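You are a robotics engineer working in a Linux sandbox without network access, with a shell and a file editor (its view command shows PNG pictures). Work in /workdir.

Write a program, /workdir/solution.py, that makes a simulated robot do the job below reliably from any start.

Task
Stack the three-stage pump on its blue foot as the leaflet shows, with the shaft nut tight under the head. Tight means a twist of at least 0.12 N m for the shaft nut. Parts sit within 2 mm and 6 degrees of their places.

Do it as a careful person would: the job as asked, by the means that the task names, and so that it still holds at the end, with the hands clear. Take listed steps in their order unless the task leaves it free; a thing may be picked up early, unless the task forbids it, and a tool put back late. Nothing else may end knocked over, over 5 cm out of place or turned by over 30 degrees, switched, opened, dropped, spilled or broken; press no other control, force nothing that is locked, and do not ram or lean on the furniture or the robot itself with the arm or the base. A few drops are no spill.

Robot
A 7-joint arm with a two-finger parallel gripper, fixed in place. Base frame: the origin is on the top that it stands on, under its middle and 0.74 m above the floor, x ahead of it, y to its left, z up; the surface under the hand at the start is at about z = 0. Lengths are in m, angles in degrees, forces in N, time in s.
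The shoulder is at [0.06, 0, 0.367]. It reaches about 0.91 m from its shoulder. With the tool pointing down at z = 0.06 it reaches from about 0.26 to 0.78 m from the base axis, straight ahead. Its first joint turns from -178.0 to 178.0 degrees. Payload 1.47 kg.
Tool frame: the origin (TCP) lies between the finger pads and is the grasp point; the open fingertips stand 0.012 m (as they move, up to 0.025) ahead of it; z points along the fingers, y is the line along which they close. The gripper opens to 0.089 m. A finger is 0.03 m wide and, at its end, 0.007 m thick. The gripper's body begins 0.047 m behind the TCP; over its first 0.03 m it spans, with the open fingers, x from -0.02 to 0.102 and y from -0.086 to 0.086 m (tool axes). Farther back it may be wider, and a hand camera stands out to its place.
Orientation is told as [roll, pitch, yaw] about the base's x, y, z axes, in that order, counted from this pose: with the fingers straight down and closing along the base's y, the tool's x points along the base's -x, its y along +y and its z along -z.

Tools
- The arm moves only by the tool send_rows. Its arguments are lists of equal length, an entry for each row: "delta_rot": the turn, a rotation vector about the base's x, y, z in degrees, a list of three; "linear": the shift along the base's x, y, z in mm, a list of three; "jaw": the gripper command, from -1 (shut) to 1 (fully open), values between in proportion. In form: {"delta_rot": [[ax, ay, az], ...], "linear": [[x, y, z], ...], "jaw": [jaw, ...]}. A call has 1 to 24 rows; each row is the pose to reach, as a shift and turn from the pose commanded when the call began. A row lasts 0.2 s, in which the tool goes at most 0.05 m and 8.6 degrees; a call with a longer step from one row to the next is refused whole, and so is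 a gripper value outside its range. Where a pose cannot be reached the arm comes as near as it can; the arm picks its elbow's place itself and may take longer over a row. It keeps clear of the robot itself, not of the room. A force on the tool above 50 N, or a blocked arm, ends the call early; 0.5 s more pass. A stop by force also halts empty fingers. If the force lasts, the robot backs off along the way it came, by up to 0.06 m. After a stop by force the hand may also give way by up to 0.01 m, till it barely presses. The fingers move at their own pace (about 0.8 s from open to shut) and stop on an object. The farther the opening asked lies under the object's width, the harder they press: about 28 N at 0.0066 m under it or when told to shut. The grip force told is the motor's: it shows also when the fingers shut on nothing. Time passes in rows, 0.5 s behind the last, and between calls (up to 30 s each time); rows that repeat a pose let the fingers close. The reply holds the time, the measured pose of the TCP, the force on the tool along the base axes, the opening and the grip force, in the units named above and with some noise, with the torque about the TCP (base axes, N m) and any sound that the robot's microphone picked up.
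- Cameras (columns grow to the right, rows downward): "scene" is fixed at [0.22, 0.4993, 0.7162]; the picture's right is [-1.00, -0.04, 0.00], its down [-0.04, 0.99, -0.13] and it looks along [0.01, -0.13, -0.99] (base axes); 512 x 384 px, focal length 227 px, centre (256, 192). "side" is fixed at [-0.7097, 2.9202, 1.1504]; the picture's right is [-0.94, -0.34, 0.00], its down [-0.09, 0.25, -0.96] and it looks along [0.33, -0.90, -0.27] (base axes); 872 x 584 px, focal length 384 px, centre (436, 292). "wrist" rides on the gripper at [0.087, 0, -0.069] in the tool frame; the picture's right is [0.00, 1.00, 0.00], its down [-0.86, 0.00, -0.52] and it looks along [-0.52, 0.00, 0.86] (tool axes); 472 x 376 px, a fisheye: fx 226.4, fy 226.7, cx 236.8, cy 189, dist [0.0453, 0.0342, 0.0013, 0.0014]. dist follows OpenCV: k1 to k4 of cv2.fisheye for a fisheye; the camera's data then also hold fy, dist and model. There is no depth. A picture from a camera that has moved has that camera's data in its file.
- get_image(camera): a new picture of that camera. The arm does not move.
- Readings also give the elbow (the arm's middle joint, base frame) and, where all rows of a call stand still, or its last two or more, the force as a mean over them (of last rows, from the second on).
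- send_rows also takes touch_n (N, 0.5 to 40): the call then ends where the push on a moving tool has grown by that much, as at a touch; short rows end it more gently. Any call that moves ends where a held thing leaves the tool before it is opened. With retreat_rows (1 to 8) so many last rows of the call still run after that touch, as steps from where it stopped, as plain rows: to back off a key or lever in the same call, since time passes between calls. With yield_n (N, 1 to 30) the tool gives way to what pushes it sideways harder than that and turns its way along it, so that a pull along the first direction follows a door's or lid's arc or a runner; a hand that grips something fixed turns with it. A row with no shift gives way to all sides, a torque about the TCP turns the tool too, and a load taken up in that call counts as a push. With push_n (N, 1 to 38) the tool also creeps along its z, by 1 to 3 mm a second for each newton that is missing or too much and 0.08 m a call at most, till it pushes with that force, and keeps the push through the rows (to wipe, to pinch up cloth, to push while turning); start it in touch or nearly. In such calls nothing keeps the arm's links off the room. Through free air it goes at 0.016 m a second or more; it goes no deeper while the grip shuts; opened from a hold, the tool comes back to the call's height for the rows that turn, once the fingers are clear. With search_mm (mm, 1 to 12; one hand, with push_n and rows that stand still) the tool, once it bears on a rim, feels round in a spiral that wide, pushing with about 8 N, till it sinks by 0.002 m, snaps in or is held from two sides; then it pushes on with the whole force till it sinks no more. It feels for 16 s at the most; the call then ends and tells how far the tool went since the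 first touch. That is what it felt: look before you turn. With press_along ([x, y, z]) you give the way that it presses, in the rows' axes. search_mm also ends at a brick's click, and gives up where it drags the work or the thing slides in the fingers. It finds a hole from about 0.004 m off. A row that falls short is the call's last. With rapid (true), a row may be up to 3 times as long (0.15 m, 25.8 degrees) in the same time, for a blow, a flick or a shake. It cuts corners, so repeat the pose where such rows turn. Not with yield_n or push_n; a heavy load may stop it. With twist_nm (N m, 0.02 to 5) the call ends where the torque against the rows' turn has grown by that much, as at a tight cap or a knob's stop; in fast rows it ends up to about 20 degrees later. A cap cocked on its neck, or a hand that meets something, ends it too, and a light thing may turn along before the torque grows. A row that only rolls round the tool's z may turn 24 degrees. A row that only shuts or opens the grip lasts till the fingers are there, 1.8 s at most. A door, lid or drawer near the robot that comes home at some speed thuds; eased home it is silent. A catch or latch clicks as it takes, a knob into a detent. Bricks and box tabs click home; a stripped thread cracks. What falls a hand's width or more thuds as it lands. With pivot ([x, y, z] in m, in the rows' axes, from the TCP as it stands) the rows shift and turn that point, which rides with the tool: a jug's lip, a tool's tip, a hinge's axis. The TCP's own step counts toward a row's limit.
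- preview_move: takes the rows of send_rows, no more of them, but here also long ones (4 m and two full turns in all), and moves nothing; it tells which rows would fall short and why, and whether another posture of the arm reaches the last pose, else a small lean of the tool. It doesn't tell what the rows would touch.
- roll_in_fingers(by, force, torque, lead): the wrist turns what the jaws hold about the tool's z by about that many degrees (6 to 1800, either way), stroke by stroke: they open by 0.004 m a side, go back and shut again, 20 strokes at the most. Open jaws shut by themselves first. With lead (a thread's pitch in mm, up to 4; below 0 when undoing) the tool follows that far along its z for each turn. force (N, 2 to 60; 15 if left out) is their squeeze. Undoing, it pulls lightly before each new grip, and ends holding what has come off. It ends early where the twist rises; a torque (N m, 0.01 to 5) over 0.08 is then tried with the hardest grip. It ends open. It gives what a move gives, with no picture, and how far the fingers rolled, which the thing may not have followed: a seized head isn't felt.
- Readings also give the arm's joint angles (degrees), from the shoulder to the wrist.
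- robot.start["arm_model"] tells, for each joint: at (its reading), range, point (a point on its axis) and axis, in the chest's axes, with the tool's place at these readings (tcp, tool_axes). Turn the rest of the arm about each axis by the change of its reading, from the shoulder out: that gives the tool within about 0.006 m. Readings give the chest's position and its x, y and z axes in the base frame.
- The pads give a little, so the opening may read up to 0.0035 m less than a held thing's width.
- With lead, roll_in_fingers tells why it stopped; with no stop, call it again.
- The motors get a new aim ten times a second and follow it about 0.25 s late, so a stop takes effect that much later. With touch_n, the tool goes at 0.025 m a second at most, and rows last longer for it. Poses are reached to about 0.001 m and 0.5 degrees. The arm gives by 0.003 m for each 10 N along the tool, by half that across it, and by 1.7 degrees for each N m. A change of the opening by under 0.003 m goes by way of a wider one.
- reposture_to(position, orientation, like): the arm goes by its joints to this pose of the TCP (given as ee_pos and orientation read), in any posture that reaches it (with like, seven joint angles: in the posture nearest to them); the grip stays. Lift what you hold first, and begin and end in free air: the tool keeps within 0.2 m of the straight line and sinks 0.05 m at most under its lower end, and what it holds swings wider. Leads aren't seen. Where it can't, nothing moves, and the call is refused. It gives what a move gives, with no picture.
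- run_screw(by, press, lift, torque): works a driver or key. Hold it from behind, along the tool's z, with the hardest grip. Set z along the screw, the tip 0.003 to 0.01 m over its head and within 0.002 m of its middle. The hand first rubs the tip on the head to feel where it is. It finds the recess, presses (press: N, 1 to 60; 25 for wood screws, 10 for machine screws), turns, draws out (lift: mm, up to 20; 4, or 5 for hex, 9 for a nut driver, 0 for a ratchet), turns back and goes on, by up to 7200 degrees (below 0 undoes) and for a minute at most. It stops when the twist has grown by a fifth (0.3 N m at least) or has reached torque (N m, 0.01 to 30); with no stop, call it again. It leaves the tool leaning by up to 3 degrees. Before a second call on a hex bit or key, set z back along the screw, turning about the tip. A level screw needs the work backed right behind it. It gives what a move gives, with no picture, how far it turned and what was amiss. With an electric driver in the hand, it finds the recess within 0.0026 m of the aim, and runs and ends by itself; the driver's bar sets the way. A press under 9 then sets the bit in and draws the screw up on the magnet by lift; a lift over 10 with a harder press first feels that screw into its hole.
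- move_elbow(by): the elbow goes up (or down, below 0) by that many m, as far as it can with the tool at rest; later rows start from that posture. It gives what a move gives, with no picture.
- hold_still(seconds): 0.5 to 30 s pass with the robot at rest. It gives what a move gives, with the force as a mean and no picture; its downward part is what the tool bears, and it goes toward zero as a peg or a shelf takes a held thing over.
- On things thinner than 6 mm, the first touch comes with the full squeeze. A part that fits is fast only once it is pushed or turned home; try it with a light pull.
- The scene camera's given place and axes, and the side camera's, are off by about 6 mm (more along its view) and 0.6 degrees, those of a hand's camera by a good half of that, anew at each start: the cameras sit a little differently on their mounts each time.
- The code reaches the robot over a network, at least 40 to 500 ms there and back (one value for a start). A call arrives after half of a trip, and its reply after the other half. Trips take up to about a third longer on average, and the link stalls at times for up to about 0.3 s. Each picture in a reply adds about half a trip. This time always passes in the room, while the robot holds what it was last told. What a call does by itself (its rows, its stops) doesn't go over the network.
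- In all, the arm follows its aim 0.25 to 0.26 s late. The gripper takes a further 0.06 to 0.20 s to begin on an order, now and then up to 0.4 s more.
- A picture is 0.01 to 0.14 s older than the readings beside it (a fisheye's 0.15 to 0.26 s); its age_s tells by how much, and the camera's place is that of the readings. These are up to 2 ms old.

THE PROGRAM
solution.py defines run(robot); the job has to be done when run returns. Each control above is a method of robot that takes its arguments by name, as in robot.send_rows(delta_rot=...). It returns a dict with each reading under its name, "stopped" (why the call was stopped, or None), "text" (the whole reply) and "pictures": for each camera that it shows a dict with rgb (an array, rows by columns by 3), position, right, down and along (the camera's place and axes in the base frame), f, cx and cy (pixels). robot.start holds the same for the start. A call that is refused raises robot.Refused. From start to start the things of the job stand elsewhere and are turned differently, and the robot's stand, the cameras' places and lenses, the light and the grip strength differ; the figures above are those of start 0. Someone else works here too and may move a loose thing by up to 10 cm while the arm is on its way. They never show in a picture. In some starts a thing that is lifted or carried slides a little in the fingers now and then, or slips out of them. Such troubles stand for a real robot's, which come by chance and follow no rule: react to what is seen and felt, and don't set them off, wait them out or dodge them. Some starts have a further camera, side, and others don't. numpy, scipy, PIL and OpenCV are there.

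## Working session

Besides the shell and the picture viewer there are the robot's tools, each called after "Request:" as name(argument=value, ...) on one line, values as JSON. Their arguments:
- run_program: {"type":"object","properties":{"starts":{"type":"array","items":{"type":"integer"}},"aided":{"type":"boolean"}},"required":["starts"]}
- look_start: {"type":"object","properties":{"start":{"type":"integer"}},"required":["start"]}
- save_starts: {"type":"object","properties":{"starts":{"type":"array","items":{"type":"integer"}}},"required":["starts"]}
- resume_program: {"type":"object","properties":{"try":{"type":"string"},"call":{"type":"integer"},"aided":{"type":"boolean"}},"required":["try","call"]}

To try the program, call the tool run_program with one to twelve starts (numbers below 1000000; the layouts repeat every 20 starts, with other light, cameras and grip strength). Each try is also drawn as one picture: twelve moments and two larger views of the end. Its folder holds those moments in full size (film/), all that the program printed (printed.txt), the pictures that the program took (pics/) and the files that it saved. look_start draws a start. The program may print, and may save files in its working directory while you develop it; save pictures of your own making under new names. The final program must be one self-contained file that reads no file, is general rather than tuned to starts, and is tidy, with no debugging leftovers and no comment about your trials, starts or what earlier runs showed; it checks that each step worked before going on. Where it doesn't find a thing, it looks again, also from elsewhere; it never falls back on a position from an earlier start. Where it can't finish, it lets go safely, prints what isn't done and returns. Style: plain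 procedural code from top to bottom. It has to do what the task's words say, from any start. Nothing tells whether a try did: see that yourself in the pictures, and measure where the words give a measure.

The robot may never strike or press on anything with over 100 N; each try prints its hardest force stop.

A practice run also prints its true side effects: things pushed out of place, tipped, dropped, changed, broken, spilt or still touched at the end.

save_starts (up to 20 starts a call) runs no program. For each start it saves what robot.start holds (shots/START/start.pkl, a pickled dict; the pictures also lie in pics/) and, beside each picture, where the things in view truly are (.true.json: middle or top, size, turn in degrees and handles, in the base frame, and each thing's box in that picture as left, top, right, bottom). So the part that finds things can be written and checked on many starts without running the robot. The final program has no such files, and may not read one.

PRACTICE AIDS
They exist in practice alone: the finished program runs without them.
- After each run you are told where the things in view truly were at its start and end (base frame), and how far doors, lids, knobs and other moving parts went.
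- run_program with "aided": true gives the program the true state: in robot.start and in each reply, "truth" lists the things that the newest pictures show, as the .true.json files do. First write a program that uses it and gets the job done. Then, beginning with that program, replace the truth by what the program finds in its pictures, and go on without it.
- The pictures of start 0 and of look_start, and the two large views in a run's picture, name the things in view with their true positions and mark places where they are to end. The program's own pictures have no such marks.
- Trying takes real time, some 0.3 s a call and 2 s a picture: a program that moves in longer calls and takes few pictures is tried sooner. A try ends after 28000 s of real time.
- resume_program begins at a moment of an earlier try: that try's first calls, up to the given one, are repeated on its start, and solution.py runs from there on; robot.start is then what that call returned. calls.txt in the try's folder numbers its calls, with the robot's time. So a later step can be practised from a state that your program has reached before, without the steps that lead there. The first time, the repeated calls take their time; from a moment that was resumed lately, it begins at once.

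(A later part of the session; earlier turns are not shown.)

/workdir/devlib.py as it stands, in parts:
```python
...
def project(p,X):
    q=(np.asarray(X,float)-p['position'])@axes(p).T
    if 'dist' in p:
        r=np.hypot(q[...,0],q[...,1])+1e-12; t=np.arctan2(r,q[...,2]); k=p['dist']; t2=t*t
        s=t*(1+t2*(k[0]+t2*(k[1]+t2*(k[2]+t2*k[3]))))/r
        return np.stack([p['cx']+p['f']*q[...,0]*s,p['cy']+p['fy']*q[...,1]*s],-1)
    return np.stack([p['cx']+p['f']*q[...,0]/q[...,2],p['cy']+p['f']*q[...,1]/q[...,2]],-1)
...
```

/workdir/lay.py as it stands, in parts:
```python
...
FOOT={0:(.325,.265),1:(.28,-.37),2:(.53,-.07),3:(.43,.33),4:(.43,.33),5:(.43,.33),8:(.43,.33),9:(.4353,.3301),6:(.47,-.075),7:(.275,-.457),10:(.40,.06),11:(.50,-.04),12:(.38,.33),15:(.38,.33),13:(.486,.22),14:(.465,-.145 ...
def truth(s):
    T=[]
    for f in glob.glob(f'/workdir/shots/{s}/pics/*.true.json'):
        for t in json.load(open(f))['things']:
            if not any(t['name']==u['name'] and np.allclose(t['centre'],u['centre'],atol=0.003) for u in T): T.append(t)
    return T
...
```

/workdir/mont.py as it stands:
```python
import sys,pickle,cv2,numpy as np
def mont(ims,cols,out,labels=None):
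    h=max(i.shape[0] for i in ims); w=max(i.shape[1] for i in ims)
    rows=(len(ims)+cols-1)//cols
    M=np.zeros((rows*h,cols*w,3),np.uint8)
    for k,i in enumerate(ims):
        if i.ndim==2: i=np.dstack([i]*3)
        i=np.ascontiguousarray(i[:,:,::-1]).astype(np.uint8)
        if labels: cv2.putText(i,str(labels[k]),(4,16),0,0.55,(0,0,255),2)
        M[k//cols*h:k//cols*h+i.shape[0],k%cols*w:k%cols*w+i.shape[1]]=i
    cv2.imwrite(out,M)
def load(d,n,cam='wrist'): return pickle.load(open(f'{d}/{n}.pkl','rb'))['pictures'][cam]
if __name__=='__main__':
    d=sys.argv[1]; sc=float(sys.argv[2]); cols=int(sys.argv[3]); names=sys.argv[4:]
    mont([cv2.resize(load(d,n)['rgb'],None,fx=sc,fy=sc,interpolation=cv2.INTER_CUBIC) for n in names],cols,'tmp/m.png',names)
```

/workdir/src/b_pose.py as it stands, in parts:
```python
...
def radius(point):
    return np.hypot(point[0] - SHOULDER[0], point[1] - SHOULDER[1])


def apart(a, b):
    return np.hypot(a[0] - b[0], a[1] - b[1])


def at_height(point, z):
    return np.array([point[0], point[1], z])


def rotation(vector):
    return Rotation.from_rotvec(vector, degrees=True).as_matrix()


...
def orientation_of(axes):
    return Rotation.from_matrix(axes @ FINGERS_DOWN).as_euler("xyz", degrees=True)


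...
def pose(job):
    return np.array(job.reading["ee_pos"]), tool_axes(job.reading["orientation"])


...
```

Request:
run_program(starts=[101,107,110,111,112,113,114,115,116,117,118,119], aided=true)

```text
start 101: the program ran to its end; ended at 21 s after 14 calls; force stops 0; side effects: none; picture: runs/011_start101/film.png
truly, at the start (base frame, m): shaft spacer middle [0.311, -0.272, 0.008], turned -7.0 degrees; stage chamber middle [0.16, -0.548, 0.019], turned 90.0 degrees; stage impeller middle [0.381, -0.375, 0.008], turned 83.0 degrees; shaft spacer middle [0.301, -0.468, 0.008], turned -143.0 degrees; stage chamber middle [0.2, -0.759, 0.019], turned -98.0 degrees; stage impeller middle [0.156, -0.437, 0.008], turned -73.0 degrees; shaft spacer middle [0.362, -0.215, 0.008], turned 111.0 degrees; stage chamber middle [0.339, -0.626, 0.019], turned 106.0 degrees; stage impeller middle [0.331, 0.092, 0.008], turned -92.0 degrees; pump head middle [0.219, 0.03, 0.019], turned 82.0 degrees; shaft nut middle [0.358, -0.502, 0.008], turned -133.0 degrees; leaflet middle [-0.045, -0.458, 0.133], turned 93.0 degrees
truly, at the end (base frame, m): shaft spacer middle [0.311, -0.272, 0.008], turned -7.0 degrees; stage chamber middle [0.16, -0.548, 0.019], turned 90.0 degrees; stage impeller middle [0.381, -0.375, 0.008], turned 83.0 degrees; shaft spacer middle [0.301, -0.468, 0.008], turned -143.0 degrees; stage chamber middle [0.2, -0.759, 0.019], turned -98.0 degrees; stage impeller middle [0.156, -0.437, 0.008], turned -73.0 degrees; shaft spacer middle [0.362, -0.215, 0.008], turned 111.0 degrees; stage chamber middle [0.339, -0.626, 0.019], turned 106.0 degrees; stage impeller middle [0.331, 0.092, 0.008], turned -92.0 degrees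; pump head middle [0.219, 0.03, 0.019], turned 82.0 degrees
[-72.0, -25.9, -13.9, 151.0, -15.9, 18.9, 11.4] [-72.1, -25.8, -13.8, 151.0, -15.9, 18.9, 11.6] 4.5
True [-55.4, -22.6, -10.4, 150.2, -9.4, 19.8, 6.6]
True [67.3, -27.0, 36.1, 148.7, 36.1, 24.6, -26.3]

start 107: the program ran to its end; ended at 18 s after 14 calls; force stops 0; side effects: none; picture: runs/011_start107/film.png
truly, at the start (base frame, m): shaft spacer middle [0.319, -0.732, 0.008], turned -177.0 degrees; stage chamber middle [0.172, -0.64, 0.019], turned 174.0 degrees; stage impeller middle [0.302, -0.109, 0.008], turned -145.0 degrees; shaft spacer middle [0.132, -0.466, 0.008], turned 77.0 degrees; stage chamber middle [0.205, -0.785, 0.019], turned 176.0 degrees; stage impeller middle [0.141, -0.219, 0.008], turned -178.0 degrees; shaft spacer middle [0.273, -0.333, 0.008], turned -11.0 degrees; stage chamber middle [0.338, -0.617, 0.019], turned 85.0 degrees; stage impeller middle [0.422, -0.38, 0.008], turned -59.0 degrees; pump head middle [0.437, -0.115, 0.019], turned -113.0 degrees; leaflet middle [-0.028, -0.449, 0.133], turned 95.0 degrees; leaflet middle [-0.321, -0.465, 0.133], turned -90.0 degrees
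truly, at the end (base frame, m): shaft spacer middle [0.319, -0.732, 0.008], turned -177.0 degrees; stage chamber middle [0.172, -0.64, 0.019], turned 174.0 degrees; stage impeller middle [0.302, -0.109, 0.008], turned -145.0 degrees; stage chamber middle [0.205, -0.785, 0.019], turned 176.0 degrees; stage impeller middle [0.141, -0.219, 0.008], turned -178.0 degrees; shaft spacer middle [0.273, -0.333, 0.008], turned -11.0 degrees; stage chamber middle [0.338, -0.617, 0.019], turned 85.0 degrees; stage impeller middle [0.422, -0.38, 0.008], turned -59.0 degrees; pump head middle [0.437, -0.115, 0.019], turned -113.0 degrees
[-92.3, -26.2, -13.6, 151.1, -16.1, 19.1, 11.9] [-92.3, -26.1, -13.6, 151.0, -16.0, 19.2, 12.0] 3.9
True [-59.9, -22.4, -5.4, 150.4, -5.5, 19.9, 4.0]
True [61.3, -29.0, 41.9, 147.8, 41.2, 26.9, -30.1]

start 110: the program ran to its end; ended at 28 s after 14 calls; force stops 0; side effects: none; picture: runs/011_start110/film.png
truly, at the start (base frame, m): shaft spacer middle [0.351, 0.275, 0.008], turned 133.0 degrees; stage chamber middle [0.253, -0.112, 0.019], turned 143.0 degrees; stage impeller middle [0.314, -0.236, 0.008], turned -111.0 degrees; shaft spacer middle [0.472, 0.154, 0.008], turned -9.0 degrees; stage chamber middle [0.349, 0.448, 0.019], turned 76.0 degrees; stage impeller middle [0.557, -0.006, 0.008], turned -130.0 degrees; shaft spacer middle [0.277, 0.128, 0.008], turned -67.0 degrees; stage chamber middle [0.178, 0.252, 0.019], turned -10.0 degrees; stage impeller middle [0.733, -0.068, 0.008], turned -10.0 degrees; pump head middle [0.576, -0.259, 0.019], turned -51.0 degrees; shaft nut middle [0.603, 0.068, 0.008], turned -179.0 degrees; leaflet middle [0.623, 0.278, 0.133], turned -49.0 degrees
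truly, at the end (base frame, m): shaft spacer middle [0.351, 0.275, 0.008], turned 133.0 degrees; stage chamber middle [0.253, -0.112, 0.019], turned 143.0 degrees; stage impeller middle [0.314, -0.236, 0.008], turned -111.0 degrees; shaft spacer middle [0.472, 0.154, 0.008], turned -9.0 degrees; stage chamber middle [0.349, 0.448, 0.019], turned 76.0 degrees; stage impeller middle [0.557, -0.006, 0.008], turned -130.0 degrees; shaft spacer middle [0.277, 0.128, 0.008], turned -67.0 degrees; stage chamber middle [0.178, 0.252, 0.019], turned -10.0 degrees; stage impeller middle [0.733, -0.068, 0.008], turned -10.0 degrees; pump head middle [0.576, -0.259, 0.019], turned -51.0 degrees
[27.5, -26.4, -16.2, 151.3, -18.4, 18.8, 13.6] [27.6, -26.5, -16.3, 151.3, -18.3, 18.9, 13.4] 6.6
True [-27.5, -27.6, -38.6, 148.0, -38.1, 25.9, 27.7]
True [94.7, -22.7, 7.8, 150.0, 7.0, 20.5, -4.8]

start 111: the program ran to its end; ended at 24 s after 14 calls; force stops 0; side effects: none; picture: runs/011_start111/film.png
truly, at the start (base frame, m): shaft spacer middle [0.235, -0.046, 0.008], turned -4.0 degrees; stage chamber middle [0.461, 0.132, 0.019], turned -163.0 degrees; stage impeller middle [0.594, 0.06, 0.008], turned 63.0 degrees; shaft spacer middle [0.385, 0.064, 0.008], turned 150.0 degrees; stage chamber middle [0.224, 0.181, 0.019], turned 85.0 degrees; stage impeller middle [0.614, -0.125, 0.008], turned -87.0 degrees; shaft spacer middle [0.526, -0.308, 0.008], turned 139.0 degrees; stage chamber middle [0.333, -0.017, 0.019], turned -59.0 degrees; stage impeller middle [0.726, -0.226, 0.008], turned -78.0 degrees; pump head middle [0.559, -0.399, 0.019], turned -62.0 degrees; shaft nut middle [0.446, -0.15, 0.008], turned -128.0 degrees
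truly, at the end (base frame, m): stage chamber middle [0.461, 0.132, 0.019], turned -163.0 degrees; stage impeller middle [0.594, 0.06, 0.008], turned 63.0 degrees; shaft spacer middle [0.385, 0.064, 0.008], turned 150.0 degrees; stage chamber middle [0.224, 0.181, 0.019], turned 85.0 degrees; stage impeller middle [0.614, -0.125, 0.008], turned -87.0 degrees; shaft spacer middle [0.526, -0.308, 0.008], turned 139.0 degrees; stage chamber middle [0.333, -0.017, 0.019], turned -59.0 degrees; stage impeller middle [0.726, -0.226, 0.008], turned -78.0 degrees; pump head middle [0.559, -0.399, 0.019], turned -62.0 degrees; shaft nut middle [0.446, -0.15, 0.008], turned -128.0 degrees
[21.9, -25.5, -2.3, 151.5, -3.1, 18.0, 2.5] [21.9, -25.5, -2.4, 151.6, -3.1, 18.1, 2.3] 6.0
True [84.3, -23.5, 19.0, 150.2, 18.2, 20.7, -13.4]
True [-37.5, -25.1, -28.8, 149.1, -27.2, 23.1, 19.8]

start 112: the program ran to its end; ended at 20 s after 14 calls; force stops 0; side effects: none; picture: runs/011_start112/film.png
truly, at the start (base frame, m): shaft spacer middle [0.357, 0.112, 0.008], turned 92.0 degrees; stage chamber middle [0.242, 0.455, 0.019], turned -179.0 degrees; stage impeller middle [0.501, 0.47, 0.008], turned -92.0 degrees; shaft spacer middle [0.37, 0.206, 0.008], turned 31.0 degrees; stage chamber middle [0.104, 0.437, 0.019], turned 147.0 degrees; stage impeller middle [0.759, 0.391, 0.008], turned 95.0 degrees; shaft spacer middle [0.204, 0.164, 0.008], turned 114.0 degrees; stage chamber middle [0.108, 0.251, 0.019], turned 27.0 degrees; stage impeller middle [0.626, 0.347, 0.008], turned 133.0 degrees; pump head middle [0.785, 0.24, 0.019], turned -137.0 degrees; shaft nut middle [0.249, 0.369, 0.008], turned -79.0 degrees
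truly, at the end (base frame, m): stage chamber middle [0.242, 0.455, 0.019], turned -179.0 degrees; stage impeller middle [0.501, 0.47, 0.008], turned -92.0 degrees; stage chamber middle [0.104, 0.437, 0.019], turned 147.0 degrees; stage impeller middle [0.759, 0.391, 0.008], turned 95.0 degrees; shaft spacer middle [0.204, 0.164, 0.008], turned 114.0 degrees; stage chamber middle [0.108, 0.251, 0.019], turned 27.0 degrees; stage impeller middle [0.626, 0.347, 0.008], turned 133.0 degrees; pump head middle [0.785, 0.24, 0.019], turned -137.0 degrees; shaft nut middle [0.249, 0.369, 0.008], turned -79.0 degrees
[19.3, -26.7, 20.0, 150.6, 23.3, 20.0, -17.3] [19.4, -26.7, 20.0, 150.6, 23.3, 20.0, -17.5] 5.4
True [65.3, -27.6, 38.3, 148.6, 36.8, 24.8, -26.2]
True [-55.2, -23.0, -10.7, 150.3, -9.9, 20.5, 7.1]

start 113: the program ran to its end; ended at 23 s after 14 calls; force stops 0; side effects: none; picture: runs/011_start113/film.png
truly, at the start (base frame, m): shaft spacer middle [0.609, 0.33, 0.008], turned -11.0 degrees; stage chamber middle [0.389, 0.357, 0.019], turned -180.0 degrees; stage impeller middle [0.687, 0.314, 0.008], turned -102.0 degrees; shaft spacer middle [0.563, 0.325, 0.008], turned 23.0 degrees; stage chamber middle [0.267, 0.221, 0.019], turned 39.0 degrees; stage impeller middle [0.74, 0.075, 0.008], turned 118.0 degrees; shaft spacer middle [0.609, 0.209, 0.008], turned 144.0 degrees; stage chamber middle [0.289, 0.029, 0.019], turned 132.0 degrees; stage impeller middle [0.48, 0.007, 0.008], turned 64.0 degrees; pump head middle [0.874, 0.141, 0.019], turned -77.0 degrees; shaft nut middle [0.597, 0.281, 0.008], turned -10.0 degrees; leaflet middle [0.578, 0.539, 0.133], turned -4.0 degrees
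truly, at the end (base frame, m): stage chamber middle [0.389, 0.357, 0.019], turned -180.0 degrees; stage impeller middle [0.687, 0.314, 0.008], turned -102.0 degrees; stage chamber middle [0.267, 0.221, 0.019], turned 39.0 degrees; stage impeller middle [0.74, 0.075, 0.008], turned 118.0 degrees; stage chamber middle [0.289, 0.029, 0.019], turned 132.0 degrees; stage impeller middle [0.48, 0.007, 0.008], turned 64.0 degrees; pump head middle [0.874, 0.141, 0.019], turned -77.0 degrees
[16.3, -26.9, 20.1, 151.0, 23.6, 19.4, -17.1] [16.4, -26.8, 20.0, 151.0, 23.6, 19.4, -17.3] 5.7
True [64.3, -27.8, 39.0, 148.0, 37.0, 25.8, -27.0]
True [-57.5, -22.8, -8.2, 150.4, -8.0, 20.2, 5.5]

start 114: the program ran to its end; ended at 21 s after 14 calls; force stops 0; side effects: none; picture: runs/011_start114/film.png
truly, at the start (base frame, m): shaft spacer middle [0.193, -0.192, 0.008], turned -83.0 degrees; stage chamber middle [0.465, 0.018, 0.019], turned 75.0 degrees; stage impeller middle [0.606, -0.083, 0.008], turned -114.0 degrees; shaft spacer middle [0.347, -0.101, 0.008], turned 129.0 degrees; stage chamber middle [0.193, 0.103, 0.019], turned 162.0 degrees; stage impeller middle [0.765, -0.362, 0.008], turned -45.0 degrees; shaft spacer middle [0.306, -0.225, 0.008], turned -133.0 degrees; stage chamber middle [0.242, -0.046, 0.019], turned -15.0 degrees; stage impeller middle [0.747, -0.189, 0.008], turned 106.0 degrees; pump head middle [0.652, -0.435, 0.019], turned -13.0 degrees; shaft nut middle [0.553, -0.393, 0.008], turned 22.0 degrees; leaflet middle [0.651, 0.107, 0.133], turned -46.0 degrees
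truly, at the end (base frame, m): shaft spacer middle [0.193, -0.192, 0.008], turned -83.0 degrees; stage chamber middle [0.465, 0.018, 0.019], turned 75.0 degrees; stage impeller middle [0.606, -0.083, 0.008], turned -114.0 degrees; shaft spacer middle [0.347, -0.101, 0.008], turned 129.0 degrees; stage chamber middle [0.193, 0.103, 0.019], turned 162.0 degrees; stage impeller middle [0.765, -0.362, 0.008], turned -45.0 degrees; shaft spacer middle [0.306, -0.225, 0.008], turned -133.0 degrees; stage chamber middle [0.242, -0.046, 0.019], turned -15.0 degrees; stage impeller middle [0.747, -0.189, 0.008], turned 106.0 degrees; pump head middle [0.652, -0.435, 0.019], turned -13.0 degrees; shaft nut middle [0.553, -0.393, 0.008], turned 22.0 degrees
[-31.0, -27.0, 22.5, 150.7, 26.3, 19.9, -19.4] [-31.1, -27.1, 22.6, 150.7, 26.2, 19.9, -19.3] 6.2
True [-75.1, -23.7, 11.0, 150.6, 9.8, 21.1, -7.0]
True [58.2, -30.5, 44.5, 147.4, 43.7, 28.5, -31.2]

start 115: the program ran to its end; ended at 21 s after 14 calls; force stops 0; side effects: none; picture: runs/011_start115/film.png
truly, at the start (base frame, m): shaft spacer middle [0.288, 0.285, 0.008], turned 0.0 degrees; stage chamber middle [0.215, 0.385, 0.019], turned 111.0 degrees; stage impeller middle [0.342, 0.456, 0.008], turned -177.0 degrees; shaft spacer middle [0.454, 0.229, 0.008], turned 141.0 degrees; stage chamber middle [0.278, 0.109, 0.019], turned -31.0 degrees; stage impeller middle [0.59, 0.387, 0.008], turned -150.0 degrees; shaft spacer middle [0.49, 0.293, 0.008], turned -39.0 degrees; stage chamber middle [0.185, 0.243, 0.019], turned 5.0 degrees; stage impeller middle [0.557, 0.085, 0.008], turned 42.0 degrees; pump head middle [0.736, 0.355, 0.019], turned -113.0 degrees; shaft nut middle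 [0.784, 0.229, 0.008], turned 134.0 degrees
truly, at the end (base frame, m): stage chamber middle [0.215, 0.385, 0.019], turned 111.0 degrees; stage impeller middle [0.342, 0.456, 0.008], turned -177.0 degrees; stage chamber middle [0.278, 0.109, 0.019], turned -31.0 degrees; stage impeller middle [0.59, 0.387, 0.008], turned -150.0 degrees; stage chamber middle [0.185, 0.243, 0.019], turned 5.0 degrees; stage impeller middle [0.557, 0.085, 0.008], turned 42.0 degrees; pump head middle [0.736, 0.355, 0.019], turned -113.0 degrees; shaft nut middle [0.784, 0.229, 0.008], turned 134.0 degrees
[26.1, -25.5, 3.9, 151.6, 4.8, 17.9, -3.3] [26.2, -25.6, 3.8, 151.6, 4.8, 18.0, -3.5] 5.8
True [78.7, -24.3, 24.7, 149.6, 23.4, 21.9, -17.3]
True [-42.7, -24.2, -23.6, 149.3, -22.2, 22.4, 16.0]

start 116: the program ran to its end; ended at 23 s after 14 calls; force stops 0; side effects: none; picture: runs/011_start116/film.png
truly, at the start (base frame, m): shaft spacer middle [0.625, 0.394, 0.008], turned 126.0 degrees; stage chamber middle [0.699, 0.164, 0.019], turned 113.0 degrees; stage impeller middle [0.383, 0.109, 0.008], turned 116.0 degrees; shaft spacer middle [0.484, 0.117, 0.008], turned -18.0 degrees; stage chamber middle [0.806, 0.012, 0.019], turned -107.0 degrees; stage impeller middle [0.277, 0.459, 0.008], turned 99.0 degrees; shaft spacer middle [0.116, 0.294, 0.008], turned 54.0 degrees; stage chamber middle [0.774, 0.365, 0.019], turned 167.0 degrees; stage impeller middle [0.498, 0.381, 0.008], turned -29.0 degrees; pump head middle [0.268, 0.265, 0.019], turned -140.0 degrees; shaft nut middle [0.371, 0.292, 0.008], turned 111.0 degrees; leaflet middle [0.448, -0.066, 0.133], turned -176.0 degrees
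truly, at the end (base frame, m): shaft spacer middle [0.625, 0.394, 0.008], turned 126.0 degrees; stage chamber middle [0.699, 0.164, 0.019], turned 113.0 degrees; stage impeller middle [0.383, 0.109, 0.008], turned 116.0 degrees; stage chamber middle [0.806, 0.012, 0.019], turned -107.0 degrees; stage impeller middle [0.277, 0.459, 0.008], turned 99.0 degrees; shaft spacer middle [0.116, 0.294, 0.008], turned 54.0 degrees; stage chamber middle [0.774, 0.365, 0.019], turned 167.0 degrees; stage impeller middle [0.498, 0.381, 0.008], turned -29.0 degrees; pump head middle [0.268, 0.265, 0.019], turned -140.0 degrees; leaflet middle [0.515, -0.372, 0.133], turned 0.0 degrees; wear plate middle [0.275, -0.63, 0.004], turned 0.0 degrees
[22.7, -25.4, -4.7, 151.3, -5.4, 18.4, 4.0] [22.8, -25.6, -4.8, 151.4, -5.3, 18.4, 3.8] 6.2
True [85.3, -23.0, 17.8, 150.2, 16.9, 20.2, -12.2]
True [-37.5, -26.2, -29.0, 149.5, -29.4, 23.5, 21.4]

start 117: the program ran to its end; ended at 21 s after 14 calls; force stops 0; side effects: none; picture: runs/011_start117/film.png
truly, at the start (base frame, m): shaft spacer middle [0.303, -0.127, 0.008], turned -134.0 degrees; stage chamber middle [0.361, 0.113, 0.019], turned 14.0 degrees; stage impeller middle [0.597, -0.034, 0.008], turned 177.0 degrees; shaft spacer middle [0.37, -0.194, 0.008], turned 85.0 degrees; stage chamber middle [0.239, 0.322, 0.019], turned 114.0 degrees; stage impeller middle [0.225, -0.188, 0.008], turned -93.0 degrees; shaft spacer middle [0.267, 0.012, 0.008], turned -111.0 degrees; stage chamber middle [0.225, 0.167, 0.019], turned -45.0 degrees; stage impeller middle [0.707, -0.105, 0.008], turned 67.0 degrees; pump head middle [0.749, -0.265, 0.019], turned -52.0 degrees; shaft nut middle [0.531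, -0.085, 0.008], turned -93.0 degrees
truly, at the end (base frame, m): shaft spacer middle [0.303, -0.127, 0.008], turned -134.0 degrees; stage chamber middle [0.361, 0.113, 0.019], turned 14.0 degrees; stage impeller middle [0.597, -0.034, 0.008], turned 177.0 degrees; stage chamber middle [0.239, 0.322, 0.019], turned 114.0 degrees; stage impeller middle [0.225, -0.188, 0.008], turned -93.0 degrees; shaft spacer middle [0.267, 0.012, 0.008], turned -111.0 degrees; stage chamber middle [0.225, 0.167, 0.019], turned -45.0 degrees; stage impeller middle [0.707, -0.105, 0.008], turned 67.0 degrees; pump head middle [0.749, -0.265, 0.019], turned -52.0 degrees
[-30.0, -26.5, -19.6, 150.8, -21.9, 19.4, 15.9] [-30.0, -26.5, -19.5, 150.8, -21.9, 19.4, 16.1] 5.4
True [-41.0, -24.6, -25.6, 149.5, -24.2, 22.1, 17.3]
True [78.7, -24.0, 24.5, 149.1, 22.6, 22.5, -16.7]

start 118: the program ran to its end; ended at 26 s after 14 calls; force stops 0; side effects: none; picture: runs/011_start118/film.png
truly, at the start (base frame, m): shaft spacer middle [0.14, 0.226, 0.008], turned -153.0 degrees; stage chamber middle [0.268, 0.41, 0.019], turned 69.0 degrees; stage impeller middle [0.454, 0.37, 0.008], turned 109.0 degrees; shaft spacer middle [0.386, 0.098, 0.008], turned -70.0 degrees; stage chamber middle [0.074, 0.416, 0.019], turned 2.0 degrees; stage impeller middle [0.597, 0.357, 0.008], turned -33.0 degrees; stage chamber middle [-0.088, 0.367, 0.019], turned 135.0 degrees; stage impeller middle [0.556, 0.068, 0.008], turned -146.0 degrees; pump head middle [0.686, 0.111, 0.019], turned 116.0 degrees; shaft nut middle [0.491, 0.196, 0.008], turned 127.0 degrees
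truly, at the end (base frame, m): shaft spacer middle [0.14, 0.226, 0.008], turned -153.0 degrees; stage chamber middle [0.268, 0.41, 0.019], turned 69.0 degrees; stage impeller middle [0.454, 0.37, 0.008], turned 109.0 degrees; stage chamber middle [0.074, 0.416, 0.019], turned 2.0 degrees; stage impeller middle [0.597, 0.357, 0.008], turned -33.0 degrees; shaft spacer middle [0.709, 0.381, 0.008], turned 71.0 degrees; stage chamber middle [-0.088, 0.367, 0.019], turned 135.0 degrees; stage impeller middle [0.556, 0.068, 0.008], turned -146.0 degrees; pump head middle [0.686, 0.111, 0.019], turned 116.0 degrees
[19.9, -25.3, -3.2, 151.4, -4.1, 18.2, 3.3] [20.0, -25.3, -3.3, 151.4, -4.1, 18.2, 3.1] 6.4
True [-39.3, -25.0, -27.1, 149.4, -25.3, 22.3, 18.3]
True [82.0, -23.9, 21.5, 150.1, 21.0, 20.8, -15.4]

start 119: the program ran to its end; ended at 21 s after 14 calls; force stops 0; side effects: none; picture: runs/011_start119/film.png
truly, at the start (base frame, m): shaft spacer middle [0.555, -0.166, 0.008], turned -138.0 degrees; stage chamber middle [0.392, -0.126, 0.019], turned 157.0 degrees; stage impeller middle [0.399, -0.48, 0.008], turned 1.0 degrees; shaft spacer middle [0.26, -0.226, 0.008], turned -155.0 degrees; stage chamber middle [0.402, 0.023, 0.019], turned 65.0 degrees; stage impeller middle [0.299, -0.698, 0.008], turned -94.0 degrees; shaft spacer middle [0.366, -0.574, 0.008], turned -45.0 degrees; stage chamber middle [0.193, -0.103, 0.019], turned -69.0 degrees; stage impeller middle [0.146, -0.412, 0.008], turned -117.0 degrees; pump head middle [0.176, -0.579, 0.019], turned -161.0 degrees; shaft nut middle [0.48, -0.381, 0.008], turned 71.0 degrees
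truly, at the end (base frame, m): shaft spacer middle [0.555, -0.166, 0.008], turned -138.0 degrees; stage chamber middle [0.392, -0.126, 0.019], turned 157.0 degrees; stage impeller middle [0.399, -0.48, 0.008], turned 1.0 degrees; shaft spacer middle [0.26, -0.226, 0.008], turned -155.0 degrees; stage chamber middle [0.402, 0.023, 0.019], turned 65.0 degrees; stage impeller middle [0.299, -0.698, 0.008], turned -94.0 degrees; stage chamber middle [0.193, -0.103, 0.019], turned -69.0 degrees; stage impeller middle [0.146, -0.412, 0.008], turned -117.0 degrees; pump head middle [0.176, -0.579, 0.019], turned -161.0 degrees
[-75.0, -26.3, -14.4, 151.4, -15.9, 18.6, 11.5] [-75.0, -26.2, -14.3, 151.4, -15.9, 18.5, 11.6] 4.9
True [-56.5, -22.7, -8.9, 150.0, -9.5, 20.6, 7.3]
True [66.8, -26.8, 36.7, 148.3, 36.2, 24.7, -26.7]
```

```bash
cd /workdir; cat > sv.py <<'E'
from mont import *
from devlib import *
import os
def rundir(s):
    d=f'runs/011_start{100+s}'
    return d if os.path.exists(d) else f'runs/010_start{100+s}'
def survey(s): return [load(rundir(s),f'v{k}') for k in range(6)]
def struth(s):
    from lay import truth
    T=truth(s)
    for k in range(6):
        for t in pickle.load(open(f'{rundir(s)}/v{k}.pkl','rb')).get('truth',[]):
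            if not any(t['name']==u['name'] and np.allclose(t['centre'],u['centre'],atol=0.003) for u in T): T.append(t)
    return T
E
python3 - <<'E'
from sv import *
mont([p['rgb'] for p in survey(18)[:]]+[survey(s)[k]['rgb'] for s,k in ((16,2),(13,3),(10,3),(4,2),(7,0),(12,2))],4,'tmp/m.png')
E
```

```text
(no output)
```

View /workdir/tmp/m.png

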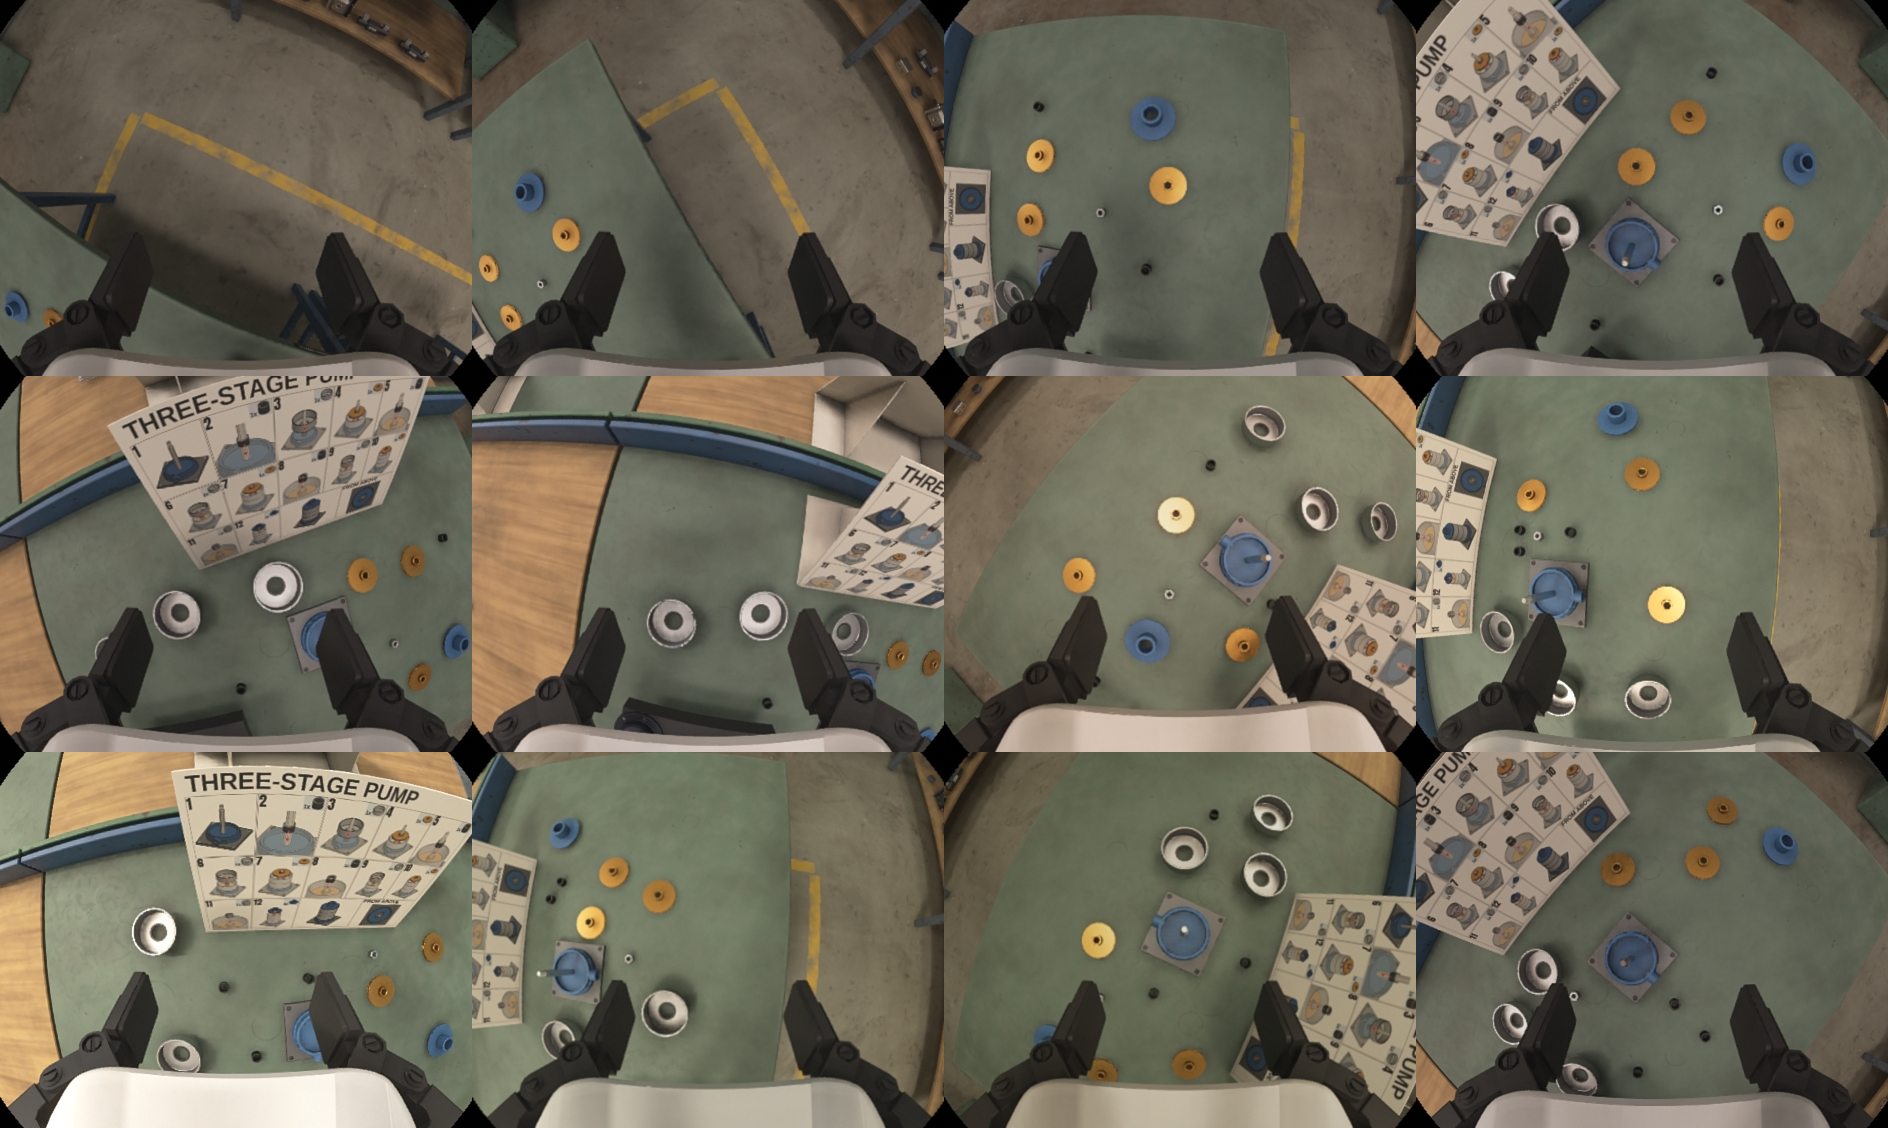

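```bash
cd /workdir; python3 - <<'E'
from sv import *
from lay import FOOT
for s in range(0,20,2):
    st=pickle.load(open(f'shots/{s}/start.pkl','rb')); p=st['pictures']['wrist']; R=Rof(st['orientation'])
    print(s,np.round(R.T@(np.array(p['position'])-st['ee_pos']),4),np.round(R.T@p['along'],3),np.round(R.T@p['right'],3),p['f'],p['cx'],p['cy'])
def ch(rgb):
    L=np.log(rgb.astype(np.float32)+4); return np.stack([L[...,1]-(L[...,0]+L[...,2])/2,(L[...,0]-L[...,2])/2,L[...,1]],-1)
img=np.full((900,1500,3),255,np.uint8)
cols={'shaft spacer':(0,0,0),'stage chamber':(150,150,150),'stage impeller':(0,160,230),'pump head':(255,0,0),'shaft nut':(255,0,255),'table':(0,160,0),'plate':(0,0,200),'leaflet':(200,200,0)}
for s in range(20):
    P=survey(s); T=struth(s)
    g=np.mgrid[-0.1:0.9:0.01,-0.8:0.8:0.01].reshape(2,-1).T; g=np.c_[g,0*g[:,0]]
    def samp(X):
        o=[]
        for p in P:
            uv=project(p,X); ok=(uv[:,0]>30)&(uv[:,0]<440)&(uv[:,1]>5)&(uv[:,1]<215)
            o.append(ch(p['rgb'][uv[ok,1].round().astype(int),uv[ok,0].round().astype(int)]))
        return np.concatenate(o)
    a=samp(g); m=np.median(a[a[:,0]>np.percentile(a[:,0],75)],0)
    for k in range(5): m=np.median(a[np.linalg.norm(a[:,:2]-m[:2],axis=1)<0.05],0)
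    F=np.array([*FOOT[s],0]); an=np.random.rand(60)*6.283; e=np.c_[np.cos(an),np.sin(an),0*an]; rr=np.random.rand(60,1)
    print(s,np.round(m,3),np.round(np.exp(m[2])),end=' | ')
    D=[('table',samp(F+e*(0.1+0.08*rr))),('plate',samp(F+e*0.056+[0,0,0.01]))]
    for t in T:
        c=np.array([*t['centre'][:2],0]); n=t['name']
        if n=='leaflet':
            if np.linalg.norm(c-F)<0.4: D.append((n,samp(c+[0,0,0.133]+e*rr*0.1)))
        elif n in cols: D.append((n,samp(c+e*(t['size'][0]/2*(0.5+0.3*rr))+[0,0,t['size'][2]*0.5])))
    for n,v in D:
        for q in v[::3]-m:
            cv2.circle(img,(int(400+q[1]*450),int(250-q[0]*1300)),1,cols[n],-1)
            cv2.circle(img,(int(1250+q[2]*150),int(250-q[0]*1300)),1,cols[n],-1)
cv2.imwrite('tmp/m.png',img)
E
```

```text
0 [ 0.0868  0.0003 -0.0686] [-0.519  0.001  0.855] [-0.     1.    -0.002] 226.4 236.8 189.0
2 [ 0.0862  0.0002 -0.0682] [-0.517  0.001  0.856] [ 0.001  1.    -0.   ] 226.4 236.8 189.0
4 [ 0.0863  0.0003 -0.0689] [-0.516  0.     0.856] [ 0.  1. -0.] 226.4 236.8 189.0
6 [ 0.0869  0.0005 -0.0685] [-0.518 -0.     0.856] [0.    1.    0.001] 226.4 236.8 189.0
8 [ 0.0865 -0.0005 -0.0688] [-0.517  0.001  0.856] [0.003 1.    0.   ] 226.4 236.8 189.0
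10 [ 0.0862  0.0003 -0.0685] [-0.516  0.001  0.856] [-0.     1.    -0.001] 226.4 236.8 189.0
12 [ 0.0865 -0.0002 -0.0686] [-0.516  0.001  0.856] [0.001 1.    0.   ] 226.4 236.8 189.0
14 [ 0.087  -0.0005 -0.0681] [-0.516  0.001  0.856] [ 0.001  1.    -0.   ] 226.4 236.8 189.0
16 [ 0.0867 -0.0003 -0.0676] [-0.518  0.     0.855] [ 0.  1. -0.] 226.4 236.8 189.0
18 [ 0.0865  0.0002 -0.0685] [-0.517 -0.001  0.856] [-0.001  1.     0.001] 226.4 236.8 189.0
0 [0.1   0.098 4.804] 122.0 | 1 [0.095 0.072 4.7  ] 110.0 | 2 [0.129 0.075 4.635] 103.0 | 3 [0.109 0.048 4.7  ] 110.0 | 4 [0.132 0.069 4.844] 127.0 | 5 [0.1   0.063 4.754] 116.0 | 6 [0.099 0.09  4.673] 107.0 | 7 [0.136 0.089 4.7  ] 110.0 | 8 [0.12 0.05 4.7 ] 110.0 | 9 [0.113 0.057 4.779] 119.0 | 10 [0.119 0.058 4.913] 136.0 | 11 [0.12  0.033 4.419] 83.0 | 12 [0.091 0.056 4.635] 103.0 | 13 [0.114 0.068 4.762] 117.0 | 14 [0.093 0.08  4.762] 117.0 | 15 [0.107 0.077 4.754] 116.0 | 16 [0.092 0.093 4.796] 121.0 | 17 [0.101 0.094 4.787] 120.0 | 18 [0.093 0.046 4.654] 105.0 | 19 [0.123 0.082 4.779] 119.0 | 
```

View /workdir/tmp/m.png

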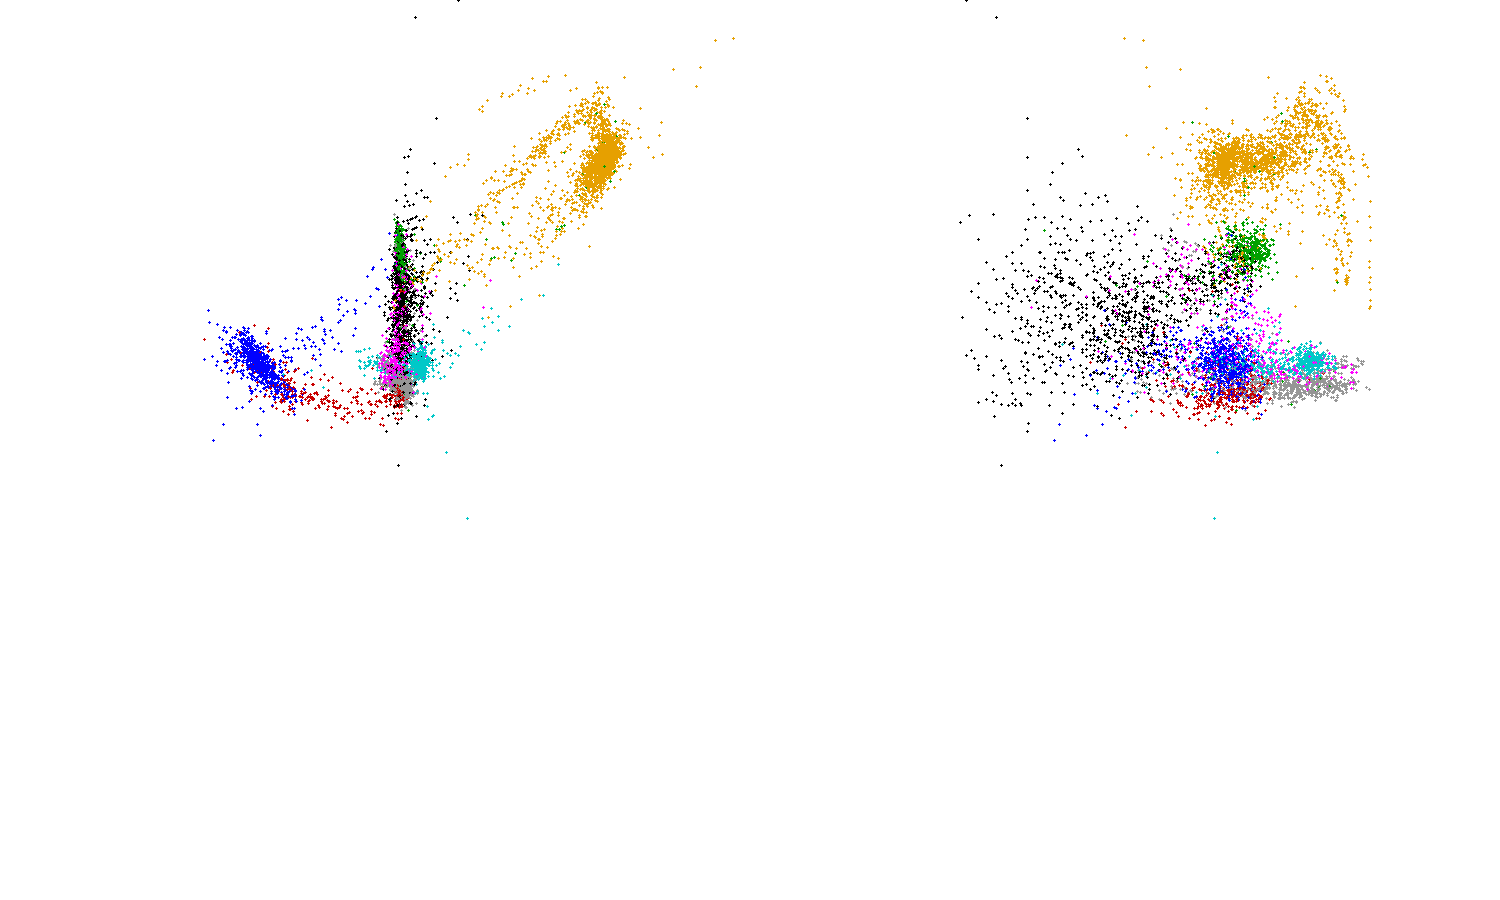

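```bash
cd /workdir; cat > src/c_hand.py <<'E'
# ---------------------------------------------------------------- the shape of the hand

def tip_ahead(opening):
    """How far the fingertips stand ahead of the TCP."""
    return np.sqrt(0.055 ** 2 - (opening / 2 - 0.009) ** 2) - 0.03004


def finger_balls(opening):
    """The fingers and their links as balls [x, y, z, radius] in tool axes."""
    tip, pad = tip_ahead(opening), opening / 2
    balls = [(x, pad + 0.0035, tip - back, 0.004) for x in (-0.011, 0, 0.011) for back in (0.004, 0.011)]
    balls += [(x, pad + 0.007, tip - back, 0.0075) for x in (-0.008, 0.008) for back in (0.02, 0.03, 0.04)]
    balls += [(0, pad + 0.018, tip - 0.052, 0.017), (0, pad * 0.8 + 0.036, -0.052, 0.015),
              (0, pad * 0.4 + 0.038, -0.07, 0.015)]
    balls = np.array(balls)
    return np.vstack([balls, balls * [1, -1, 1, 1]])


def hand_balls(opening):
    body = [(0, y, -0.067, 0.022) for y in (-0.03, -0.01, 0.01, 0.03)]
    body += [(0, y, z, r) for y in (-0.022, 0.022) for z, r in ((-0.095, 0.031), (-0.125, 0.036))]
    wrist = [(0, 0, z, 0.046) for z in (-0.155, -0.19, -0.225, -0.26)]
    plug = [(-0.042, 0, z, 0.024) for z in (-0.096, -0.115)]
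    camera = [(0.093, 0, -0.08, 0.023), (0.072, 0, -0.098, 0.014), (0.052, 0, -0.113, 0.014)]
    return np.vstack([finger_balls(opening), body, wrist, plug, camera])


E
cat > src/d_view.py <<'E'
# ---------------------------------------------------------------- pictures

def take_view(job):
    return make_view(job, job.robot.get_image(camera="wrist")["pictures"]["wrist"])


def make_view(job, picture):
    """A hand camera picture with its place, its colours and the pixels that the hand leaves free."""
    rgb = picture["rgb"].astype(np.float32)
    log = np.log(rgb + 4)
    view = SimpleNamespace(
        lens=picture, told=(np.array(picture["position"]), np.array([picture[k] for k in ("right", "down", "along")])),
        tone=np.sqrt(rgb + 10), tool=pose(job), opening=job.reading["opening"],
        colour=np.dstack([log[..., 1] - (log[..., 0] + log[..., 2]) / 2, (log[..., 0] - log[..., 2]) / 2, log[..., 1]]))
    mount_camera(view, job.mount)
    view.free = free_pixels(view, 0.002 if job.mount.any() else 0.006)
    return view


def mount_camera(view, mount):
    """Corrects the camera's told place by its offset on the mount: a shift and a turn in its own axes."""
    position, axes = view.told
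    view.position = position + mount[:3] @ axes
    view.axes = rotation(mount[3:]).T @ axes


def project(view, points):
    q = (points - view.position) @ view.axes.T
    off = np.hypot(q[..., 0], q[..., 1]) + 1e-12
    angle = np.arctan2(off, q[..., 2])
    scale = angle * np.polyval([*view.lens["dist"][::-1], 1.0], angle ** 2) / off
    return np.stack([view.lens["cx"] + view.lens["f"] * q[..., 0] * scale,
                     view.lens["cy"] + view.lens["fy"] * q[..., 1] * scale], -1)


def sample(view, image, points):
    """The image's values where the points show, zero outside the picture."""
    uv = project(view, points).astype(np.float32)
    flat = uv.reshape(-1, uv.shape[-2], 2)
    values = cv2.remap(image, flat[..., 0], flat[..., 1], cv2.INTER_LINEAR)
    return values.reshape(uv.shape[:-1] + image.shape[2:])


def free_pixels(view, margin):
    height, width = view.tone.shape[:2]
    free = np.zeros((height, width), np.uint8)
    cv2.circle(free, (width // 2, height // 2), int(0.55 * width), 1, -1)
    free[int(0.83 * height):] = free[:2] = free[:, :2] = free[:, -2:] = 0
    for *centre, size in finger_balls(view.opening):
        point = view.tool[0] + view.tool[1] @ centre
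        pixels = 1.1 * view.lens["f"] * (size + margin) / np.linalg.norm(point - view.position)
        cv2.circle(free, project(view, point).round().astype(int).tolist(), int(pixels), 0, -1)
    return free.astype(np.float32)


def flat_grid(centre, half, pitch):
    steps = np.arange(-round(half / pitch), round(half / pitch) + 1) * pitch
    x, y = np.meshgrid(steps, steps, indexing="ij")
    return np.asarray(centre) + np.stack([x, y, 0 * x], -1)


def bench_colour(views):
    """The commonest colour among the greener pixels within reach."""
    grid = flat_grid(SHOULDER, 0.8, 0.01)
    seen = np.vstack([sample(v, v.colour, grid)[sample(v, v.free, grid) > 0.99] for v in views])
    colour = np.median(seen[seen[:, 0] > np.percentile(seen[:, 0], 75)], 0)
    for _ in range(4):
        colour = np.median(seen[np.linalg.norm(seen[:, :2] - colour[:2], axis=1) < 0.05], 0)
    return colour


def ramp(value, zero, one):
    return np.clip((value - zero) / (one - zero), 0, 1).astype(np.float32)


def materials(job, view):
    """For each pixel, how much it looks like each material, judged against the bench's colour."""
    green, warm, light = np.moveaxis(view.colour - job.bench, -1, 0)
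    greenish = ramp(green, -0.06, -0.035) * ramp(abs(warm), 0.09, 0.05)
    around = cv2.GaussianBlur(np.dstack([light * greenish, greenish]).astype(np.float32), (0, 0), 25)
    light = light - around[..., 0] / (around[..., 1] + 0.02)
    black = ramp(light, -0.3, -0.65)
    bench = greenish * (1 - black) * ramp(light, 0.45, 0.3)
    blue = ramp(warm, -0.1, -0.2)
    brass = np.maximum(ramp(warm, 0.1, 0.2), ramp(light, 0.35, 0.5) * ramp(green, -0.05, -0.03))
    grey = (1 - bench) * (1 - blue) * (1 - brass) * ramp(light, -1.1, -0.7)
    return dict(bench=bench, black=black * (1 - blue), blue=blue, brass=brass, grey=grey,
                steel=grey * ramp(light, -0.4, -0.1))


E
cat > src/e_find.py <<'E'
# ---------------------------------------------------------------- finding things on the bench

# Seen from above: the height of the thing's middle, then (material, inner radius, outer radius, share expected).
LOOKS = {
    "foot": (0.025, [("blue", 0.012, 0.04, 0.9), ("grey", 0.056, 0.064, 0.7), ("bench", 0.095, 0.11, 0.6)]),
    "head": (0.014, [("blue", 0.018, 0.041, 0.95), ("bench", 0.052, 0.062, 0.8)]),
    "chamber": (0.019, [("grey", 0.024, 0.043, 0.9), ("bench", 0.058, 0.068, 0.8)]),
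    "impeller": (0.007, [("brass", 0.012, 0.033, 0.95), ("bench", 0.04, 0.05, 0.8)]),
    "spacer": (0.008, [("black", 0.004, 0.011, 0.75), ("bench", 0.018, 0.025, 0.8)]),
    "nut": (0.01, [("steel", 0.003, 0.009, 0.5), ("bench", 0.016, 0.023, 0.8)]),
}
OUTER_RADIUS = dict(foot=0.066, head=0.0455, chamber=0.0455, impeller=0.036, spacer=0.0105, nut=0.01)


def things_in_view(job, view):
    """What one picture shows standing on the bench, the best seen first."""
    height = view.position[2]
    pitch = height / 190
    grid = flat_grid(at_height(view.position, 0.012), 1.3 * height, pitch)
    free = sample(view, view.free, grid)
    maps = {name: sample(view, image, grid) * free for name, image in materials(job, view).items()}
    found = []
    for kind, (z, bands) in LOOKS.items():
        score = fit = 1.0
        for material, inner, outer, expected in bands:
            distance = np.linalg.norm(flat_grid(np.zeros(3), outer + pitch, pitch), axis=-1)
            band = ramp(distance, inner - pitch / 2, inner + pitch / 2) * ramp(distance, outer + pitch / 2, outer - pitch / 2)
            seen = cv2.filter2D(free, -1, band / band.sum())
            share = cv2.filter2D(maps[material], -1, band / band.sum()) / np.maximum(seen, 0.6)
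            score, fit = score * np.minimum(share / expected, 1.0), fit * share
        peaks = (fit == maximum_filter(fit, int(2 * OUTER_RADIUS[kind] / pitch))) & (score > 0.55)
        for index in map(tuple, np.argwhere(peaks)):
            sight = grid[index] - view.position
            place = at_height(view.position + sight * (z - height) / sight[2], 0.0)
            if radius(place) < 0.95:
                found.append(SimpleNamespace(kind=kind, place=place, score=score[index], distance=np.linalg.norm(sight)))
    return found


def distinct(things):
    """Drops sightings that overlap a larger or better seen thing."""
    kept = []
    for thing in sorted(things, key=lambda t: (OUTER_RADIUS[t.kind] < 0.02, t.distance / t.score ** 3)):
        if all(apart(thing.place, other.place) > 0.85 * (OUTER_RADIUS[thing.kind] + OUTER_RADIUS[other.kind])
               for other in kept):
            kept.append(thing)
    return kept


E
cat > lib.py <<'E'
import glob,pickle,numpy as np
G={}
def build(upto='z'):
    src=''.join(open(f).read() for f in sorted(glob.glob('/workdir/src/*.py')) if f.split('/')[-1][0]<=upto)
    exec(compile(src,'all','exec'),G); return G
import types
L=types.SimpleNamespace(**build())
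def fakejob(): return L.SimpleNamespace(mount=np.zeros(6),reading=None)
def view_of(job,p,opening=0.0889):
    A=np.array([p['right'],p['down'],p['along']]); C=np.array([[0,1,0],[-0.856,0,-0.517],[-0.517,0,0.856]])
    R=L.Rotation.from_matrix(A.T@C).as_matrix(); pos=np.array(p['position'])-R@[0.0865,0,-0.0685]
    job.reading=dict(ee_pos=pos,orientation=L.orientation_of(R),opening=opening)
    return L.make_view(job,p)
NAME={'shaft spacer':'spacer','stage chamber':'chamber','stage impeller':'impeller','pump head':'head','shaft nut':'nut'}
E
cat > t_find.py <<'E'
from lib import *; from sv import *; from lay import FOOT; import time
mins={}
for s in range(20):
    job=fakejob(); V=[view_of(job,p) for p in survey(s)]; job.bench=L.bench_colour(V); t0=time.time()
    A=sum([L.things_in_view(job,v) for v in V],[]); D=L.distinct(A)
    T=[(NAME[t['name']],t['centre']) for t in struth(s) if t['name'] in NAME]+[('foot',FOOT[s])]
    out=[]
    for k,c in T:
        m=[d for d in D if d.kind==k and L.apart(d.place,c)<(0.05 if k=='foot' else 0.02)]
        if not m: out.append(f'MISS {k} {c[:2]} r{L.radius(c):.2f}')
        else: mins.setdefault(k,[]).append((m[0].score,L.apart(m[0].place,c))); D.remove(m[0])
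    print(s,len(T),out,[(d.kind,np.round(d.place[:2],2).tolist(),round(float(d.score),2)) for d in D],round(time.time()-t0,1))
for k,v in mins.items(): v=np.array(v); print(k,np.round(np.percentile(v[:,0],[0,10,50]),2),np.round(np.percentile(v[:,1],[50,100]),4))
E
python3 t_find.py
```

```text
Traceback (most recent call last):
  File "/workdir/t_find.py", line 11, in <module>
    else: mins.setdefault(k,[]).append((m[0].score,L.apart(m[0].place,c))); D.remove(m[0])
                                                                            ~~~~~~~~^^^^^^
ValueError: The truth value of an array with more than one element is ambiguous. Use a.any() or a.all()
```

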